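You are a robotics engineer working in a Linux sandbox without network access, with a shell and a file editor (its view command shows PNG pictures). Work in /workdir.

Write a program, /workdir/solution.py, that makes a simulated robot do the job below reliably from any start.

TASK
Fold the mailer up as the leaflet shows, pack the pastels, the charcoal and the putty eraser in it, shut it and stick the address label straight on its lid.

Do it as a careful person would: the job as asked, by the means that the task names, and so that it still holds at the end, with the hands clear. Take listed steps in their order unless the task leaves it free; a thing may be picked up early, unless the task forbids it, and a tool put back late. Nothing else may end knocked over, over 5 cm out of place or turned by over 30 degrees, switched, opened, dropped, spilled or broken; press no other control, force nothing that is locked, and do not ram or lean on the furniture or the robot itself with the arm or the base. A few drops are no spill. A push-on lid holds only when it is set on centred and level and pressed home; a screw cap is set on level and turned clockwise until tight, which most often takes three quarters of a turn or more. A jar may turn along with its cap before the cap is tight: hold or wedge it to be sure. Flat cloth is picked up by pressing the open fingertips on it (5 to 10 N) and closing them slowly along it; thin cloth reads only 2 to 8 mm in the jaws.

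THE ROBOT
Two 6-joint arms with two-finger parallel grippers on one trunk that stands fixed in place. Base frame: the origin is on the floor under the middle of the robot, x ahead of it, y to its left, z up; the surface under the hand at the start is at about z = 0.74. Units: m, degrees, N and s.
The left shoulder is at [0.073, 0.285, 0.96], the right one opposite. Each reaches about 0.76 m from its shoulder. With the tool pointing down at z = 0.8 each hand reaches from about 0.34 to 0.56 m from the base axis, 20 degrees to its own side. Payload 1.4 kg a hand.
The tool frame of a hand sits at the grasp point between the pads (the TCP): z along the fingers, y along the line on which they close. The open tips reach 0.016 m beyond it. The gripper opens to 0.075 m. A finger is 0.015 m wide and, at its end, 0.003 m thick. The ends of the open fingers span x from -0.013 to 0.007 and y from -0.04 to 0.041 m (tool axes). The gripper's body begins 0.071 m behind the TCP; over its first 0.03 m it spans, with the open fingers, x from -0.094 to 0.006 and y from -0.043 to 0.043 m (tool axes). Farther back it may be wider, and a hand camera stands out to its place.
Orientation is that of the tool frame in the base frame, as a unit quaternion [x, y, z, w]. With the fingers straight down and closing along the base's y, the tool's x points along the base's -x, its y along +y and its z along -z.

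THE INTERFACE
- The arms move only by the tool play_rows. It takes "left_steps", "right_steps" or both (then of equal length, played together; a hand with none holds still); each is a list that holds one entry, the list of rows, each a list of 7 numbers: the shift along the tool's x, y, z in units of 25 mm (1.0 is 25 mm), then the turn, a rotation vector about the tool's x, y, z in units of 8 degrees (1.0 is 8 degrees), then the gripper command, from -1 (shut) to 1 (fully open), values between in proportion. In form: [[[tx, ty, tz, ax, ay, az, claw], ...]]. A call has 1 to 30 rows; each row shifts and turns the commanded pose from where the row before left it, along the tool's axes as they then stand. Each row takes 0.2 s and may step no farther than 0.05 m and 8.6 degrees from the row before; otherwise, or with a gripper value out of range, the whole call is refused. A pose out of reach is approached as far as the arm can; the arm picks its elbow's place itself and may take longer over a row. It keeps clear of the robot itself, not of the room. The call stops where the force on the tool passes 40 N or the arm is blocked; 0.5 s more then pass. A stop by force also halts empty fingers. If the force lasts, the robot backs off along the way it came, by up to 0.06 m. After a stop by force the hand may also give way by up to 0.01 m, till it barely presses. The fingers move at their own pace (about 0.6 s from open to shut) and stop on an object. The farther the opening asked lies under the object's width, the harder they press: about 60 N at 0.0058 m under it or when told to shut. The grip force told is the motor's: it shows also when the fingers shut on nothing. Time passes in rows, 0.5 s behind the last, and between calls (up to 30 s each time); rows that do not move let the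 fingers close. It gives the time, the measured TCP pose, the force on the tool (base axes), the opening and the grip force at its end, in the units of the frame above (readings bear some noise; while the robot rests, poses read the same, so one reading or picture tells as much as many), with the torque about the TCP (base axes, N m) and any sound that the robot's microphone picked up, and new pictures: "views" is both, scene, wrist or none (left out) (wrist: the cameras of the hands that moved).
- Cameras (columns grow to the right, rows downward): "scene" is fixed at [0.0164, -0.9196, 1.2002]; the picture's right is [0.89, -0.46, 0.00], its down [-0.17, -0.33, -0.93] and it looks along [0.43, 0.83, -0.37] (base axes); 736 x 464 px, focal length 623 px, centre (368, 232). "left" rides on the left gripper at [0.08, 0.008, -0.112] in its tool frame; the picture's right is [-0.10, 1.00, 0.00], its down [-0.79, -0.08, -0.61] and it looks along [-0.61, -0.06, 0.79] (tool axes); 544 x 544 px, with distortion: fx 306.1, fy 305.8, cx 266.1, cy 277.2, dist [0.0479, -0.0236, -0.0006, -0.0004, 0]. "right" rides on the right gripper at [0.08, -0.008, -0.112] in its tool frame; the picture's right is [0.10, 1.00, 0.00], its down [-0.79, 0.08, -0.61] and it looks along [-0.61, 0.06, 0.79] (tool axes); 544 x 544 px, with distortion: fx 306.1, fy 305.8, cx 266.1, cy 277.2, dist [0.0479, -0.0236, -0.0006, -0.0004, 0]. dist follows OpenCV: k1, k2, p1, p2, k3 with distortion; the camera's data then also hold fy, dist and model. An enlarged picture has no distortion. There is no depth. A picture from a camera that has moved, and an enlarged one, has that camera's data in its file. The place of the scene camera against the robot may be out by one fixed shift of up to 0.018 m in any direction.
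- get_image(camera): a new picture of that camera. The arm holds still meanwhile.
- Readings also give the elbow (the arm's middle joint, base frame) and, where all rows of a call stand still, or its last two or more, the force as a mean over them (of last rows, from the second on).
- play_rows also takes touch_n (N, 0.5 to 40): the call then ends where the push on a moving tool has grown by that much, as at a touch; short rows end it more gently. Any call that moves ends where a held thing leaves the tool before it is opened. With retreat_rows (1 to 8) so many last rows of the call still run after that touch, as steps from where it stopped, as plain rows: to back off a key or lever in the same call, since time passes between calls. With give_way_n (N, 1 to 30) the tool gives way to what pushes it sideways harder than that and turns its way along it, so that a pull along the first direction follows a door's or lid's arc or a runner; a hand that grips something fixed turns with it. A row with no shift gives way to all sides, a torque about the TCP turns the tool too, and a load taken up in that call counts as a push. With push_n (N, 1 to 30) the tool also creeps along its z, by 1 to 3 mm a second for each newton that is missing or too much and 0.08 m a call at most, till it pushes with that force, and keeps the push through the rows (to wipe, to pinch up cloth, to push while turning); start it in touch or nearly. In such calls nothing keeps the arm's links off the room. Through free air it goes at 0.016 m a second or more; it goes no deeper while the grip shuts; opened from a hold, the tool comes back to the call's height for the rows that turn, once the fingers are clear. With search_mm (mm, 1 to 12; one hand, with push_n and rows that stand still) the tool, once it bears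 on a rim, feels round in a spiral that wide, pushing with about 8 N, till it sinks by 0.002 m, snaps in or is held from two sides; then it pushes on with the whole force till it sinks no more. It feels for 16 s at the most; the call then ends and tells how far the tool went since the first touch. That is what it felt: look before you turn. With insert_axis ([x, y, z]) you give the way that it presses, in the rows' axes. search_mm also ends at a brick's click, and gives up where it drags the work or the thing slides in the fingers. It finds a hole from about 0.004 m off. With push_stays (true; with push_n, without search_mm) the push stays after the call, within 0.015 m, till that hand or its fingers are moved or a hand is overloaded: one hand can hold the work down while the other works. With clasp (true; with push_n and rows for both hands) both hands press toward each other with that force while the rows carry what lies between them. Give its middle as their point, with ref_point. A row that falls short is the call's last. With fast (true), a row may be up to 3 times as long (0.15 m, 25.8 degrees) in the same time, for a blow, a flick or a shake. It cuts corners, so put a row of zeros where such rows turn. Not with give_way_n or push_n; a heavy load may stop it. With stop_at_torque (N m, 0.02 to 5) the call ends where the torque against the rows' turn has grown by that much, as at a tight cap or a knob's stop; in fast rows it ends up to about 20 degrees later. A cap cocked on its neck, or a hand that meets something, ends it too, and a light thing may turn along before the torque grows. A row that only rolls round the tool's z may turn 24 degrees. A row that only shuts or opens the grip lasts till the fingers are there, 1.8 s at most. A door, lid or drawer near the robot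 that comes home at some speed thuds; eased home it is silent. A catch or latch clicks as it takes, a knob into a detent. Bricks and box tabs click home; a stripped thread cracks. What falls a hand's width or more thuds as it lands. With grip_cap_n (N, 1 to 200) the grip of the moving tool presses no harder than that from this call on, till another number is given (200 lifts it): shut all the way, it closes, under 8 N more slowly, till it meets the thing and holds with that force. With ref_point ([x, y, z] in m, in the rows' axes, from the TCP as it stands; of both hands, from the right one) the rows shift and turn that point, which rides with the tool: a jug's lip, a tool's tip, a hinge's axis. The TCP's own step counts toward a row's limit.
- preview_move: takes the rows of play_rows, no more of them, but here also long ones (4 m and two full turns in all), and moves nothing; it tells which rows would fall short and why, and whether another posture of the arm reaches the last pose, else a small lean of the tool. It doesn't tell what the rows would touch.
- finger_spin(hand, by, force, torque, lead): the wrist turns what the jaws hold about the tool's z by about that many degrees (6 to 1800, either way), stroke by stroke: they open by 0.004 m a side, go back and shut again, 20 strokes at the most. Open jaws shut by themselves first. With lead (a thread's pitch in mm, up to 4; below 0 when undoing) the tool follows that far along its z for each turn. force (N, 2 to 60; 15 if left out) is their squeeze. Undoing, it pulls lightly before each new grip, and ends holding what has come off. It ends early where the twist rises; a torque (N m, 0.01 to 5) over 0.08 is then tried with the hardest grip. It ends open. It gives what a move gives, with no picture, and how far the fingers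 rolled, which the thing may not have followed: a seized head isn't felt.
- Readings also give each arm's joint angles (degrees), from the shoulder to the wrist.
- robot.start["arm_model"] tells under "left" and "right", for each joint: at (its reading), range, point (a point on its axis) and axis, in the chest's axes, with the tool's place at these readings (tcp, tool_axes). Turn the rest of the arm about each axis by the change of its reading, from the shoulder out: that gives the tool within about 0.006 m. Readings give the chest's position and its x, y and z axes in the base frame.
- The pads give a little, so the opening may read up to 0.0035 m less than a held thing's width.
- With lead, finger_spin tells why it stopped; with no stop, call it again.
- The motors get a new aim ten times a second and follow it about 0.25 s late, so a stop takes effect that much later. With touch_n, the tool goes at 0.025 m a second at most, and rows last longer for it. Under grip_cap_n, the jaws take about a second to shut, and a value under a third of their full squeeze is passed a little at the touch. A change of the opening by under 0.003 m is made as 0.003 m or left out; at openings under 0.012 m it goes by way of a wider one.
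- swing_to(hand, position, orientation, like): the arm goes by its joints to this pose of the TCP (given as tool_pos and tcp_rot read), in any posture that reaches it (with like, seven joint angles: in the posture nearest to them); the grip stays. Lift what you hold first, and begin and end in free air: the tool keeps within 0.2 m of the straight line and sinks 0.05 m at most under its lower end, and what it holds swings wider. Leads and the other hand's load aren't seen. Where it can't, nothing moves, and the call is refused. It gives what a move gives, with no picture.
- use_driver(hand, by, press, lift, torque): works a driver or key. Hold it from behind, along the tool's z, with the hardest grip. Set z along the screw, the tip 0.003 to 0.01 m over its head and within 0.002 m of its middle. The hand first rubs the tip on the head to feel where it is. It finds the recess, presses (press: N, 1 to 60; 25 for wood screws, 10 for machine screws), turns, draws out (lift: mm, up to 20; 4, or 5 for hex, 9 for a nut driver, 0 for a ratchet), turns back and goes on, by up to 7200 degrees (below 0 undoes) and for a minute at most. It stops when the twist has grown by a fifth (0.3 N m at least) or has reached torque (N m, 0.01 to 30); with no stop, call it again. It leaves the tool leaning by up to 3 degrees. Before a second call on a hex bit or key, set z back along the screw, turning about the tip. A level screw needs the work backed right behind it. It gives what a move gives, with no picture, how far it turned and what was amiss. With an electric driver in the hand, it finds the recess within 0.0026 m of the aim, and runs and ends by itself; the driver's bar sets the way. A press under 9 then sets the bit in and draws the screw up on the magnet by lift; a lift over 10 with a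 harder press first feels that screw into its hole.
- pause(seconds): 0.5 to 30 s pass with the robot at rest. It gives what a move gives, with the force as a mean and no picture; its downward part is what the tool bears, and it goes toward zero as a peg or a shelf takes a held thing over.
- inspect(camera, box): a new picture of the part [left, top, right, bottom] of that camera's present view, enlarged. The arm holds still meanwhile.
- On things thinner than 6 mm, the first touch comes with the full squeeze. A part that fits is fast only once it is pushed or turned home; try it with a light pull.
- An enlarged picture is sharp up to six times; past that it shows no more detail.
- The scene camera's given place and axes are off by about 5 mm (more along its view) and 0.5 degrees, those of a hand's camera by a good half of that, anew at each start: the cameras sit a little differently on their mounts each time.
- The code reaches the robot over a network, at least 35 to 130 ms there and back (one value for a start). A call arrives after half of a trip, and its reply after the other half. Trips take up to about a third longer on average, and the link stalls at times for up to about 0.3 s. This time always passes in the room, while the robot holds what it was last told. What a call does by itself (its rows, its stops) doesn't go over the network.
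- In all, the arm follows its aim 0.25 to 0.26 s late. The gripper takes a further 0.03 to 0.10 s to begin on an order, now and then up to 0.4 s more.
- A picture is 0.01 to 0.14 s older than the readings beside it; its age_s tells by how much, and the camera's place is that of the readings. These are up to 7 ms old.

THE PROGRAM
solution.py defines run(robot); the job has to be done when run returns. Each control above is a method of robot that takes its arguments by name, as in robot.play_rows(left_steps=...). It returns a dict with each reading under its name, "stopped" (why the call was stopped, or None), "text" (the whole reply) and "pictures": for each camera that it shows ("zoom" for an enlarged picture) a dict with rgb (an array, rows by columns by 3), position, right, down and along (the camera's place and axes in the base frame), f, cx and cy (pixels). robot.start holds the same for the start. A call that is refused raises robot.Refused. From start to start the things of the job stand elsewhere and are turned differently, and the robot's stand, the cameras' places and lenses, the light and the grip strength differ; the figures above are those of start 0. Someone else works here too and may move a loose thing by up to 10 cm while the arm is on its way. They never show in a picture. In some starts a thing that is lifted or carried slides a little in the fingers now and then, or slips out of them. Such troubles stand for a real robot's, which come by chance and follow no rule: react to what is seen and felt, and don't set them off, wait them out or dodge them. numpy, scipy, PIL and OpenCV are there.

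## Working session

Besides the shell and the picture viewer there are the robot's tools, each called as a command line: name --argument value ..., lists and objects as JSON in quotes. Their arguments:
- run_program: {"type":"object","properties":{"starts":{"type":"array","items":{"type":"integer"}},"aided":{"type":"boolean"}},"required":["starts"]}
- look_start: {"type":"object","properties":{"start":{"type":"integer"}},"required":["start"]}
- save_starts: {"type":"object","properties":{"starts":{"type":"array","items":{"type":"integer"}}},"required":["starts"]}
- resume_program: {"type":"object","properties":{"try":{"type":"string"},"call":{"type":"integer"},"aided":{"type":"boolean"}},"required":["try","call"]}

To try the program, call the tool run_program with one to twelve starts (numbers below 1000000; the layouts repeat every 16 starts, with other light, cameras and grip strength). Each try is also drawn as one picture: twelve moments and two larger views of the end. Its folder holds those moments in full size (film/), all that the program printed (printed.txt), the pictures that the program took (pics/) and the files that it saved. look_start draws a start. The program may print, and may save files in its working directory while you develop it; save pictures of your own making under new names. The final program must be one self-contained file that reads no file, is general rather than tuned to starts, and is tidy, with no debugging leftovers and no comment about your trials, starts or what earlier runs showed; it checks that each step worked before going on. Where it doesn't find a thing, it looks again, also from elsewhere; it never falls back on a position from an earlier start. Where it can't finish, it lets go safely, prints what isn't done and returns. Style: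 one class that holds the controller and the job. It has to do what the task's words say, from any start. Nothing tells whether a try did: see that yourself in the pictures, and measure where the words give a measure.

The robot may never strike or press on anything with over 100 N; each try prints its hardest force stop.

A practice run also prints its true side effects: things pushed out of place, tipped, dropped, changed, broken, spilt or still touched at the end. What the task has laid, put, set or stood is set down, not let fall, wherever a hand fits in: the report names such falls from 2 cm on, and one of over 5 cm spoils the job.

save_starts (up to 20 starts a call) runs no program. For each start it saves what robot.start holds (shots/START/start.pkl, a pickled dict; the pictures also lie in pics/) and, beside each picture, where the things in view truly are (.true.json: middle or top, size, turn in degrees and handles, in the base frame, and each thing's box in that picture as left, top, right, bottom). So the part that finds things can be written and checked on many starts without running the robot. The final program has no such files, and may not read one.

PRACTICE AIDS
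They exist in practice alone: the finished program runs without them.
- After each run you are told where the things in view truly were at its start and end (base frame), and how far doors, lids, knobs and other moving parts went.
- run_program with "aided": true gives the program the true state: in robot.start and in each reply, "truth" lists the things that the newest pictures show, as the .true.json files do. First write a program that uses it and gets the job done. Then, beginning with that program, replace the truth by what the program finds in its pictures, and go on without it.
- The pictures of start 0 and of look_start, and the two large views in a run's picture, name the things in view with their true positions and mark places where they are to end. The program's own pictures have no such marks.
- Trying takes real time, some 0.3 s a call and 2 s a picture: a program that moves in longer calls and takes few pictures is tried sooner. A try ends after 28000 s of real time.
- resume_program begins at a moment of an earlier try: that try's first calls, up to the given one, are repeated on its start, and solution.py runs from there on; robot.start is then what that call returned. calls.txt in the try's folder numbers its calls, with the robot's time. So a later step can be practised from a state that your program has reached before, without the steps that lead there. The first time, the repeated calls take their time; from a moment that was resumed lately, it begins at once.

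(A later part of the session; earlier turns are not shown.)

```bash
cd /workdir && awk '/===== 5/,0' runs/117_start145/log.txt | cut -c1-170 | head -120
```

```text
===== 5 fold up the back wall call 122 t 338.6 14:59:08
125 clamped r p 45.9,-58.1,45.9 d 21,-5,-17 F 4,-3,20 g3 M(0.378,0.134,0.742,-90.0,t0) front=91
129 SEE l 0.84/135 mv -4.2,1.7,0.4 err -1,-6,0 
133 touch l p -107.7,128.7,-0.3 d 1,-1,-3 F -1,-0,1 g74 
134 down l p -106.7,128.0,-5.0 d 13,4,-15 F -0,-4,24 g73 
136 pinned l p -107.0,55.0,-2.9 d 13,5,-17 F -0,-1,28 g72 M(0.378,0.134,0.741,-90.0,t0) 
137 lifted l p -106.5,52.2,-3.5 d 12,-8,-13 F -0,4,28 g71 back=7 bearL=1
138 pried l p -103.6,53.5,-3.1 d 1,-56,-27 F -3,12,22 g64 M(0.378,0.134,0.742,-90.0,t1) back=36 bearL=5
139 held l p -104.2,82.8,16.4 d 1,-52,-33 F -4,12,20 g64 M(0.377,0.135,0.742,-90.0,t1) 
144 SEE l 0.76/228 mv 1.0,0.1,0.4 err 0,-5,1 back=9(11)
149 behind l p -116.3,130.6,4.5 d 0,0,-1 F 1,-1,1 g0 M(0.376,0.135,0.742,-90.0,t0) back=11 bearL=1 lid=-2
150 hooked 0 l p -112.8,52.2,57.0 d -8,-55,-57 F -2,2,18 g0 M(0.375,0.136,0.741,-89.0,t0) back=98 bearL=6
155 SEE r 0.88/281 mv -4.2,-4.9,0.5 err -3,-10,1 back=97 lid=-2 bearL=0(7)
158 pinched r p 78.0,46.3,129.8 d -2,-0,-4 F 1,-1,1 g2 M(0.375,0.136,0.744,-89.0,t1) bearL=7 lid=-1 outerL=1
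162 has it r p 80.9,28.9,119.1 d 15,-28,-25 F 4,-0,13 g2 M(0.374,0.137,0.741,-90.0,t0) back=106 lid=-10
164 bent r p 82.0,-21.4,90.6 d 22,-27,-30 F 3,-0,13 g2 M(0.369,0.135,0.741,-89.0,t0) back=145 bearR=-20 front=90 lid=-40
165 propped r p 79.6,63.3,116.8 d 12,3,-19 F 2,-6,9 g2 M(0.371,0.139,0.742,-90.0,t0) back=104 bearR=-9
===== 6 roll in one side call 165 t 451.4 15:03:25
167 SEE l 0.83/380 mv 0.9,2.6,-2.1 err 1,-4,0 back=103 lid=-38(-40) bearR=0(-9)
169 SEE l 0.91/347 mv -0.3,-1.5,0.0 err 1,-6,0 back=104 lid=-39 bearR=0(-9) bearL=-8
172 SEE l 0.89/352 mv -0.5,-0.3,0.1 err -0,-6,0 back=96 lid=-33 bearR=0(-9) bearL=-8
175 SEE l 0.89/349 mv -0.4,-0.9,-0.0 err -0,-6,0 back=84 lid=-20 bearR=0(-9) bearL=-8
178 SEE l 0.92/353 mv -0.1,1.9,-0.5 err 1,-4,1 back=92 lid=-29 bearR=0(-9) bearL=-7
181 behind l p -143.2,86.4,46.7 d 6,5,-6 F -12,5,6 g0 M(0.361,0.132,0.742,-90.0,t0) back=77 bearL=-26 lid=-15 outerL=0 wingR=2
182 miss -3 l p -69.7,33.5,42.5 d -1,4,-0 F -1,-3,2 g0 M(0.343,0.13,0.743,-89.0,t1) back=69 bearL=-11 lid=-5 wingR=3
183 bent l p -69.4,31.4,42.6 d -0,4,-0 F -0,-2,2 g0 M(0.343,0.131,0.745,-89.0,t3) lid=-2
185 let go l p -141.9,14.6,82.7 d 5,-5,2 F 1,0,-3 g0 M(0.343,0.131,0.744,-89.0,t3) 
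188 SEE l 0.78/267 mv -3.4,-23.7,1.1 err -1,-3,0 back=66 lid=-3 bearR=0(-9) fearL=97(89) bearL=-12
191 SEE l 0.61/259 mv -1.7,-24.3,-0.2 err 1,-1,-0 back=57(66) lid=6(12) bearR=0(-6) fearL=97(89) bearL=-1
194 SEE l 0.61/261 mv -0.1,1.2,-0.6 err 0,2,0 back=60(66) lid=5(12) bearR=0(-6) fearL=97(89) bearL=-1
197 SEE l 0.63/256 mv -0.7,-14.1,-0.0 err 0,1,0 back=58(66) lid=8(12) bearR=0(-6) fearL=97(89) bearL=-1
200 behind l p -138.8,106.1,17.1 d 5,2,-1 F 0,-1,2 g0 M(0.289,0.133,0.757,-90.0,t15) back=66 bearL=-6 bearR=-6 lid=14 wingR=1
201 miss -0 l p -67.6,57.4,48.6 d 0,7,1 F -1,-4,3 g0 M(0.283,0.13,0.757,-90.0,t15) bearL=155 outerL=1 wingR=2
202 bent l p -67.8,58.1,48.8 d -0,7,1 F -0,-4,2 g0 M(0.283,0.13,0.758,-90.0,t16) 
204 let go l p -142.0,39.0,93.0 d 4,-3,5 F -0,0,-2 g0 M(0.283,0.131,0.758,-90.0,t16) bearL=93
207 SEE l 0.53/338 mv 1.3,-21.0,0.6 err 2,-6,1 back=52(66) lid=12(14) bearR=0(-6) fearL=97(89) bearL=93
210 SEE l 0.49/348 mv 0.1,-6.6,-0.2 err 3,-6,1 back=52(66) lid=12 bearR=0(-6) fearL=97(89) bearL=92
213 SEE l 0.52/313 mv -1.8,-10.6,-0.0 err 3,-6,1 back=51(66) lid=14 bearR=0(-6) fearL=97(89) bearL=92
216 SEE l 0.51/313 mv -0.1,-11.4,-0.1 err 3,-6,1 back=51(66) lid=13 bearR=0(-6) fearL=97(89) bearL=92
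   # 221 play_rows  left hand out of reach, approached as far as the arm can: row 2 (row 2: the arm would meet the robot's body; short by 0.007 m and 2.0 degrees)
223 SEE l no fit
223 TROUBLE the mailer isn't seen where it was ['side:1542', 'side_wall:1506', 'raise_side:1462', 'pry:1093', 'locate:934', 'require:707']
230 SEE l 0.58/290 mv 2.7,-14.6,0.8 err 7,-6,2 back=48(66) lid=13(18) bearR=0(-5) fearL=97(89) outerL=4 innerL=2
232 SEE l 0.52/338 mv 2.1,-0.6,-0.1 err 9,-6,2 back=48(66) lid=12(18) bearR=0(-5) fearL=97(89)
235 slid home r p 76.2,82.6,122.8 d -2,-3,0 F 2,-9,2 g2 M(0.355,0.14,0.75,-94.0,t2) back=72 lid=-8 wingR=0
236 rehomed r p 86.9,63.3,106.2 d 5,3,-8 F -2,8,3 g2 M(0.32,0.129,0.758,-94.0,t16) back=68 lid=11 outerR=1
238 SEE l 0.58/271 mv 2.7,-50.2,-3.1 err 0,0,1 back=59(68) lid=4(11) bearR=0(-6) fearL=97(89) bearL=96(92)
241 SEE l 0.51/287 mv 2.3,-17.3,0.8 err 1,-5,1 back=54(68) lid=9(14) bearR=0(-6) fearL=97(89)
244 SEE l 0.54/288 mv 6.4,-8.8,0.9 err 8,-2,1 back=52(68) lid=8(14) bearR=0(-6) fearL=97(89)
247 SEE l 0.54/287 mv -1.5,-13.1,-0.3 err 6,-3,1 back=53(68) lid=7(14) bearR=0(-6) fearL=97(89)
   # 252 play_rows  left hand out of reach, approached as far as the arm can: row 3 (row 3: the arm would meet the robot's body; short by 0.017 m and 3.0 degrees)
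252 TROUBLE an arm fell short of its aim ['side:1542', 'side_wall:1506', 'raise_side:1462', 'pry:1092', 'move:827', 'after_halt:845', 'require:707']
259 SEE l 0.52/314 mv 2.2,-17.3,0.9 err 8,-6,2 back=47(68) lid=13(18) bearR=0(-5) fearL=97(89) outerL=3 innerL=4
261 SEE l no fit
261 TROUBLE the mailer isn't seen where it was ['side:1530', 'prop:1414', 'side_view:941', 'locate:934', 'require:707']
267 SEE l 0.86/437 mv -7.1,-8.7,-0.2 err 3,-6,1 back=68 lid=-0 outerL=-0 innerL=2
271 pinched r p 78.5,67.3,121.6 d -3,4,4 F -2,4,-1 g2 M(0.247,0.133,0.743,-92.0,t1) back=76 lid=2 outerR=0 tuck=1
274 SEE l 0.75/348 mv -2.2,-16.7,-1.8 err 4,-1,0 back=70 lid=-12(-0) bearR=0(-6)
277 slid home r p 75.8,80.9,121.4 d -2,-1,2 F 3,-8,-1 g2 M(0.355,0.141,0.752,-93.0,t2) back=72 lid=-8
278 rehomed r p 86.3,63.6,107.0 d 6,3,-9 F -1,3,2 g2 M(0.33,0.131,0.748,-92.0,t6) back=69 lid=1
280 SEE l 0.71/268 mv 2.3,-45.1,-1.7 err 2,-4,0 back=63(68) lid=-2(2) bearR=0(-6)
283 SEE l 0.83/389 mv 0.8,2.0,-0.0 err 2,-1,0 back=66 lid=-2(2) bearR=0(-6) fearL=95(89)
286 SEE l 0.78/407 mv 0.8,-19.9,0.5 err 4,-1,1 back=62(67) lid=-1(5) bearR=0(-6) fearL=103(89)
289 SEE l 0.79/417 mv 0.2,-11.5,0.2 err 3,-1,1 back=62(67) lid=-1(5) bearR=0(-6) fearL=105(89)
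295 SEE l no fit
295 TROUBLE the mailer isn't seen where it was ['side:1542', 'side_wall:1506', 'raise_side:1462', 'pry:1093', 'locate:934', 'require:707']
304 SEE l 0.75/388 mv -2.6,-25.0,0.2 err 3,-7,1 back=70 lid=-0 fearL=104(89) outerL=0 innerL=1
308 pinched r p 79.2,66.5,123.1 d -3,4,3 F -3,5,-1 g2 M(0.263,0.137,0.743,-92.0,t2) back=76
311 SEE l 0.77/357 mv -3.4,-14.5,-1.4 err 3,-3,0 back=70 lid=-13(-1) bearR=0(-6)
314 slid home r p 76.1,82.5,122.2 d -2,0,1 F 4,-8,-0 g2 M(0.354,0.14,0.754,-93.0,t4) back=72 lid=-6
315 rehomed r p 84.4,64.3,107.1 d 8,2,-9 F -1,8,3 g2 M(0.329,0.132,0.748,-91.0,t6) back=68 lid=2 wingR=1
317 SEE l 0.68/275 mv 0.7,-46.0,-0.9 err 1,-4,0 back=63(68) lid=1(3) bearR=0(-6) fearL=100(89)
320 SEE l 0.74/290 mv 2.1,-8.8,0.3 err 3,-1,0 back=62(67) lid=0(5) bearR=0(-6) fearL=104(89)
323 SEE l 0.72/285 mv 0.2,-14.3,0.0 err 3,-0,0 back=61(67) lid=1(6) bearR=0(-6) fearL=107(89)
326 SEE l 0.74/288 mv 0.2,-11.5,0.1 err 3,-1,0 back=61(67) lid=1(6) bearR=0(-6) fearL=107(89)
332 SEE l 0.47/118 mv -6.7,-10.8,-0.9 err -5,1,-1 back=58(67) lid=1(8) bearR=0(-6) fearL=107(89) bearL=100(92)
   # 333 play_rows  left hand out of reach, approached as far as the arm can: row 1 (row 1: the arm would meet the robot's body; short by 0.006 m and 0.0 degrees)
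   # 334 play_rows  left hand out of reach, approached as far as the arm can: row 1 (row 1: the arm would meet the robot's body; short by 0.014 m and 0.0 degrees)
334 TROUBLE an arm fell short of its aim ['side:1542', 'side_wall:1506', 'raise_side:1462', 'pry:1097', 'move:830', 'move:827', 'after_halt:845', 'require:707']
344 SEE l 0.71/353 mv 4.7,-9.1,1.2 err 1,-6,0 front=85(92) back=71 lid=-0 fearL=107(89) outerL=1 innerL=1
```

```bash
cd /workdir && cat dev/t8.py | head -80; cat dev/wings.py; cat dev/sq.py
```

```text
"full dry run on layouts: t8.py first last layouts..."
__name__='x'; exec(open('/workdir/dev/t3.py').read()); exec(open('/workdir/dev/items.py').read())
LAB=[(.348,.33),(.348,.48),(.348,.28),(.398,.43),(.348,.43),(.298,.38),(.348,.43),(.448,.33),(.398,.43),(.348,.38),(.298,.33),(.398,.38),(.298,.38),(.398,.38),(.448,.43),(.298,.38)]
import os
a,b=map(int,sys.argv[1:3])
for s in map(int,sys.argv[3:]) if sys.argv[3:] else range(16):
    def f(j):
        j.L=LAB[s]; j.IT=IT[s]; j.home=None
        for i in range(1,b+1):
            if i==a: j.rec=[]
            j.steps()[i][1]()
    print(s,end=' '); trial(f,[tuple(np.round(POSES[s],3).tolist())],lim=dict(margin=4,hands=float(os.environ.get('HANDS',10)),body=float(os.environ.get('BODY',42)),card=float(os.environ.get("CARD",-999)),leaflet=15,feeder=12))
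import sys,glob,re
rows=[]
for r in sys.argv[1:]:
  for d in sorted(glob.glob(f'/workdir/runs/{r}_*')):
    try: L=open(d+'/log.txt').read()
    except: continue
    if '===== 15' not in L or '===== 13' not in L: continue
    a={}; sq={}; seen={}; out=''
    for l in L.split('===== 12')[-1].split('\n'):
        w=l.split()
        if len(w)<3: continue
        if w[1]=='SEE':
            for k,v,t in re.findall(r'(\w+)=(-?\d+)(?:\((-?\d+)\))?',l):
                if k.startswith('wing') and w[2]==k[-1].lower() and k not in seen: seen[k]=int(v)
            continue
        for k,v in re.findall(r'(\w+)=(-?\d+)',l): a[k]=int(v)
        if w[1]=='squeezed': k='wing'+w[2].upper(); sq[k]=(a.get(k),w[9] if len(w)>9 else ''); seen.pop(k,0)
        if w[1]=='lowered': wr,wl=a['wingR'],a['wingL']; out+=f" low {a['lid']}/{a['tuck']}"
        if w[1] in('tuck42','tuck43','tuck66'):
            out+=f" {a['lid']}/{a['tuck']}"
            if w[1]=='tuck66': break
    rows.append((min(wr,wl),f"{d[14:]} R {sq['wingR'][0]}>{wr}({seen.get('wingR')}) L {sq['wingL'][0]}>{wl}({seen.get('wingL')}){out} wings {a['wingR']},{a['wingL']}"))
for _,r in sorted(rows): print(r)
import sys,glob,re,pickle
__name__='x'; exec(open('/workdir/dev/t3.py').read())
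rows=[]
for r in sys.argv[1:]:
  for d in sorted(glob.glob(f'/workdir/runs/{r}_*')):
    try: L=open(d+'/log.txt').read().split('===== 8')[0].split('\n')
    except: continue
    a={}; f=None
    for i,l in enumerate(L):
        w=l.split()
        if len(w)<3 or w[1]=='SEE': continue
        if w[0]=='=====': st=w[1]
        for k,v in re.findall(r'(\w+)=(-?\d+)',l): a[k]=int(v)
        if w[1]=='forked': H=w[2].upper(); f=(a['top'+H],a['inner'+H])
        if w[1]=='squeezed' and f:
            rp=pickle.load(open(f'{d}/ck_c{w[0]}.pkl','rb'))[1]['reply']; h={'l':'left','r':'right'}[w[2]]
            nx=next((k for k in range(1,8) if i+k<len(L) and 'click' in L[i+k]),0)
            rows.append((round(rp[h+'_finger_force']),float(w[4].split(',')[2]),w[9],f,a['top'+H],nx,st+w[2],d[14:]))
import collections
G=collections.defaultdict(list)
for r in rows: G[r[0]//4*4].append(r)
for k in sorted(G): print(k,' '.join(f"{r[1]:.0f}{r[2]}c{r[5]}"+('' if r[3][0]>95 else '*') for r in sorted(G[k],key=lambda r:r[1])))
```

```bash
cd /workdir && python3 dev/wings.py 100 113 117 | cut -c1-120
```

```text
117_start155 R 147>83(84) L 148>88(88) low 15/74 22/101 17/134 9/75 wings 83,88
113_start120 R 147>84(84) L 146>86(87) low 14/74 37/83 40/108 64/117 wings 89,89
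113_start142 R 148>89(82) L 148>84(86) low 18/75 44/82 46/111 70/114 wings 89,88
117_start144 R 149>85(84) L 148>84(84) low 16/75 42/83 45/109 69/116 wings 88,88
117_start148 R 148>85(86) L 148>87(87) low 14/74 37/82 46/116 66/120 wings 89,89
100_start12 R 147>86(90) L 147>87(88) low 18/71 42/81 47/113 70/113 wings 88,88
100_start14 R 146>86(88) L 147>88(89) low 16/75 40/84 44/116 65/116 wings 88,89
100_start23 R 149>88(88) L 147>86(87) low 15/77 38/86 43/114 63/118 wings 89,89
100_start4 R 147>86(88) L 148>87(88) low 15/71 37/79 41/113 68/117 wings 89,89
100_start8 R 150>86(87) L 147>86(87) low 15/76 38/87 42/112 62/116 wings 88,88
113_start121 R 147>87(90) L 150>86(87) low 17/73 41/84 45/113 69/117 wings 88,88
113_start130 R 146>86(87) L 147>86(87) low 16/75 40/83 43/112 68/115 wings 88,88
113_start133 R 146>86(87) L 148>87(88) low 16/74 39/82 42/111 68/120 wings 88,88
113_start138 R 147>86(87) L 148>88(91) low 16/74 40/84 46/113 68/116 wings 88,88
117_start147 R 146>86(86) L 148>88(90) low 15/74 39/83 41/111 65/120 wings 88,89
100_start0 R 148>88(89) L 145>87(89) low 16/75 39/86 44/115 66/116 wings 88,88
100_start10 R 147>87(88) L 146>87(88) low 16/74 39/83 44/111 69/114 wings 88,88
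100_start15 R 146>87(89) L 149>89(92) low 17/73 41/80 47/111 72/111 wings 89,89
100_start19 R 149>89(90) L 148>87(88) low 15/74 39/83 40/115 61/121 wings 89,88
100_start2 R 148>88(89) L 146>87(79) low 18/81 44/89 47/112 72/109 wings 88,88
100_start21 R 146>87(88) L 148>88(89) low 16/74 38/85 40/113 64/118 wings 88,89
113_start129 R 147>87(88) L 148>87(88) low 11/74 35/79 40/111 66/121 wings 89,88
113_start131 R 149>89(90) L 147>87(88) low 14/77 38/85 42/110 65/118 wings 89,88
113_start135 R 149>88(90) L 146>87(88) low 17/75 42/84 46/112 70/115 wings 89,88
117_start150 R 147>87(88) L 149>89(90) low 17/74 40/82 43/106 68/114 wings 88,89
117_start151 R 151>87(89) L 146>87(91) low 16/77 42/82 45/117 70/120 wings 88,88
117_start153 R 146>87(88) L 147>87(88) low 18/71 42/79 46/109 72/112 wings 89,89
117_start154 R 149>89(91) L 146>87(89) low 16/74 41/85 44/111 68/116 wings 89,88
113_start124 R 148>88(85) L 147>88(89) low 16/79 40/88 44/113 66/121 wings 88,88
113_start126 R 148>88(89) L 148>88(89) low 15/77 40/84 43/110 68/117 wings 89,89
113_start136 R 148>88(89) L 149>89(90) low 13/78 37/85 40/112 63/120 wings 88,89
117_start146 R 148>88(80) L 148>88(85) low 16/80 40/88 44/113 67/116 wings 88,89
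117_start149 R 149>89(90) L 148>88(90) low 16/74 40/82 43/112 66/118 wings 89,88
117_start152 R 148>88(88) L 149>89(89) low 15/75 40/83 42/111 66/118 wings 89,89
```

```bash
cd /workdir && for f in runs/{100,113,117}_*/log.txt; do grep -A3 -m1 ' tuck42 ' $f | grep SEE | head -1 | grep -o ' [0-9.]*/[0-9]* \|lid=[-0-9()]*' | tr -d '\n'; echo -n ';'; done; echo; awk '/===== 15/,0' runs/117_start155/log.txt | cut -c1-170 | head -32
```

```text
 0.87/199 lid=42(39); 0.93/208 lid=43(39); 0.97/226 lid=46(42); 0.95/213 lid=44(40); 0.95/207 lid=45(41); 0.92/208 lid=43(39); 0.98/217 lid=48(44); 0.91/209 lid=42(38); 0.87/194 lid=42(38); 0.89/216 lid=40(37); 0.93/201 lid=42(38);; 0.89/208 lid=41(37); 0.95/222 lid=44(41); 0.90/218 lid=43(40); 0.92/222 lid=43(40); 0.82/224 lid=39(35); 0.86/219 lid=44(40); 0.90/214 lid=42(38); 0.93/206 lid=43(39); 0.95/228 lid=45(42); 0.90/216 lid=41(37); 0.90/210 lid=44(40); 0.93/206 lid=46(44); 0.91/230 lid=45(42);; 0.93/224 lid=44(40); 0.90/213 lid=43(39); 0.90/231 lid=40(37); 0.91/222 lid=44(40); 0.81/236 lid=43(40); 0.95/236 lid=46(42); 0.94/218 lid=43(40); 0.96/208 lid=45(42); 0.92/213 lid=45(41); 0.73/238 lid=24(22);
===== 15 shut the lid call 477 t 1188.1 15:26:48
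483 SEE r 0.77/254 mv -5.8,4.6,0.4 err 3,3,-1 lid=-1
486 lowered r p -3.5,-16.2,186.1 d -1,-1,-0 F -4,3,1 g0 M(0.398,0.002,0.741,-92.0,t0) front=89 lid=15 tuck=74
489 backed l p 3.6,40.8,122.3 d 2,-8,2 F 2,8,1 g0 M(0.392,0.003,0.741,-91.0,t0) lid=14 tuck=74
490 tuck42 l p 4.9,32.9,105.4 d -0,-10,1 F 2,7,1 g0 M(0.385,0.003,0.741,-91.0,t0) lid=22 tuck=101
490 tuck r p -3.3,-54.6,144.2 d 0,-2,-3 F 0,0,2 g0 
491 SEE r 0.73/238 mv 1.1,-12.7,0.3 err 4,3,-1 lid=24(22) tuck=76(101)
492 tuck43 l p 1.2,21.6,99.9 d -2,-19,0 F 0,6,1 g0 M(0.359,0.001,0.741,-86.0,t0) lid=17 tuck=134
492 tuck r p 3.7,-35.6,127.7 d 2,2,-1 F 3,-2,3 g0 
493 tuck66 l p -4.4,5.5,82.5 d 1,-3,2 F 1,6,-1 g0 M(0.333,0.0,0.741,-81.0,t0) lid=9 tuck=75
493 tuck r p 3.1,-39.5,95.0 d -1,-1,-1 F 0,-0,2 g0 
494 SEE l 0.97/112 mv 3.9,-54.3,10.3 err 3,0,-1 lid=41(9) tuck=109(75)
494 TROUBLE the mailer has slid from under the lid's finger ['shut:1701', 'tuck_in:1689', 'require:707']
504 SEE r 0.81/303 mv -0.5,-0.5,0.9 err 2,2,-1 lid=-1 tuck=93(69)
508 pinched l p -42.4,-54.2,51.0 d -3,-6,-4 F -1,0,2 g3 M(0.339,-0.017,0.742,-80.0,t0) innerL=85 lid=-2 topL=94
513 clamped l p -44.6,-57.0,48.1 d -25,-16,-19 F -2,-3,23 g3 M(0.392,-0.014,0.742,-88.0,t0) outerL=90
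518 SEE r 0.83/351 mv 14.2,5.3,0.7 err 2,2,-0 lid=-0 tuck=93(69)
521 lowered r p -5.5,-11.7,168.8 d 1,-2,-2 F -3,3,2 g0 M(0.393,-0.012,0.742,-89.0,t0) lid=19 tuck=94 wingR=82
524 backed l p 3.8,39.6,122.5 d 1,-15,1 F 2,9,1 g0 M(0.391,-0.012,0.742,-89.0,t0) lid=18 tuck=96
525 tuck42 l p 2.6,24.5,103.9 d -2,-16,-2 F -1,2,1 g0 M(0.373,-0.012,0.742,-84.0,t0) lid=22 tuck=124
525 tuck r p -3.4,-40.8,130.0 d -0,-0,-2 F 1,-0,3 g0 
526 SEE r 0.77/220 mv 3.4,-18.0,4.0 err 6,4,-1 lid=24(22) tuck=107(124) topL=86(95) innerL=93(85)
527 tuck43 l p -1.1,17.4,100.1 d -0,-11,1 F 2,7,1 g0 M(0.344,-0.02,0.742,-72.0,t0) lid=15 tuck=135
527 tuck r p -1.7,-38.7,127.0 d -1,-1,-1 F 1,-1,3 g0 
528 tuck66 l p -4.4,8.4,83.9 d 1,-4,1 F 2,5,0 g0 M(0.328,-0.024,0.742,-67.0,t0) lid=8 tuck=78
528 tuck r p -3.7,-50.0,87.1 d -1,-0,-1 F 1,0,2 g0 
529 SEE l 0.95/129 mv 10.0,-50.4,17.2 err 7,-3,-1 lid=40(8) tuck=109(78) topL=86(95) innerL=93(85)
529 TROUBLE the mailer has slid from under the lid's finger ['shut:1701', 'tuck_in:1689', 'require:707']
539 SEE r 0.76/310 mv -5.8,-1.0,0.7 err 2,1,-0 lid=4(0) tuck=75
543 pinched l p -42.2,-53.5,48.8 d -3,-6,-1 F 1,0,-0 g0 M(0.369,-0.088,0.741,-67.0,t0) lid=0 tuck=77
543 TROUBLE the fingers have missed the front panel ['shut:1701', 'tuck_in:1668', 'clamp:1258', 'pinch:1217', 'require:707']
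548 SEE r 0.84/434 mv 74.9,17.6,-0.2 err 2,0,-1 lid=3(0) tuck=76 wingL=81(87)
```

```bash
cd /workdir && python3 dev/sq.py 100 113 117 | cut -c1-420; grep -A12 -m2 forked runs/117_start152/log.txt | cut -c1-170 | tail -14
```

```text
28 19g9c3*
40 16g9c1 18g9c3
44 18g9c1 20g18c6
48 16g9c1 16g8c1 16g9c1 17g9c1 18g9c1 19g8c1 21g19c6
52 15g8c1 15g8c1 16g8c1* 16g8c1 16g9c1 17g8c1 17g9c1 17g8c1 17g8c1* 17g8c1 18g8c1 18g8c1 18g8c1 18g8c1 18g9c1 18g9c1 19g8c1 20g8c1 22g21c6
56 14g8c1 14g8c1 15g8c1 15g9c1 15g9c1 15g8c1 15g8c1 15g8c1 16g8c1 16g8c1 16g8c1 16g8c1 16g8c1 17g8c1 17g8c1 17g8c1* 17g8c1 17g8c1 17g8c1 17g9c1 17g8c1 18g8c1 18g8c1 18g9c1 18g8c1 18g9c1* 18g8c1 18g9c1 18g8c1 18g8c1 18g8c1 19g8c1 19g8c1 19g8c1 19g8c1 19g8c1 21g8c1* 21g8c1
60 16g8c1 16g8c1 17g8c1 17g8c1
--
277 forked r p 81.6,-6.5,22.1 d 1,-1,-5 F -1,1,3 g32 M(0.359,0.117,0.742,-93.0,t0) bearR=90 fearR=90 front=86 innerR=57 outerR=90 topR=99
278 squeezed r p 87.1,-8.1,21.4 d 8,0,-6 F 1,2,7 g19 M(0.359,0.117,0.741,-93.0,t0) innerR=89 topR=79
280 slid r p 90.7,-9.2,14.7 d 13,-12,-16 F 2,-1,25 g19 outerR=89
281 slid r p 92.3,-11.0,9.2 d 16,-17,-17 F 0,-0,26 g20 innerR=91
289 pressed r p 96.2,-5.3,68.8 d -11,-12,-20 F 2,-2,23 g0 M(0.357,0.118,0.741,-92.0,t0) bearR=88 fearR=86 front=88 innerR=61 lid=-21 outerR=49 topR=57
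293 pressed r p 96.1,-5.8,68.7 d -11,-11,-20 F 1,-1,24 g0 innerR=62 outerR=48
296 SEE r 0.74/262 mv -2.2,-5.6,-0.2 err 1,10,-1 outerR=48 topR=15(53) innerR=93(52)
296 TROUBLE the right side's tabs haven't clicked home ['side:1552', 'require:707']
299 SEE r 0.76/263 mv 0.3,0.4,-0.1 err 1,10,-1 fearR=90(85) outerR=48 topR=14(53) innerR=95(52)
303 pinched l p -43.3,-59.8,49.4 d -2,-0,-2 F -0,-3,1 g3 M(0.353,0.118,0.741,-92.0,t0) 
306 clamped l p -43.8,-63.1,47.8 d -11,-8,-8 F -1,1,17 g3 M(0.355,0.119,0.744,-93.0,t3) front=89
308 SEE r 0.78/220 mv 1.8,-12.5,1.1 err 2,3,0 front=86(89) fearR=90(86) innerR=96(52)
310 clamped l p -46.0,-63.4,46.9 d -10,-8,-7 F -2,-0,24 g3 M(0.355,0.12,0.745,-90.0,t3) innerR=52
```

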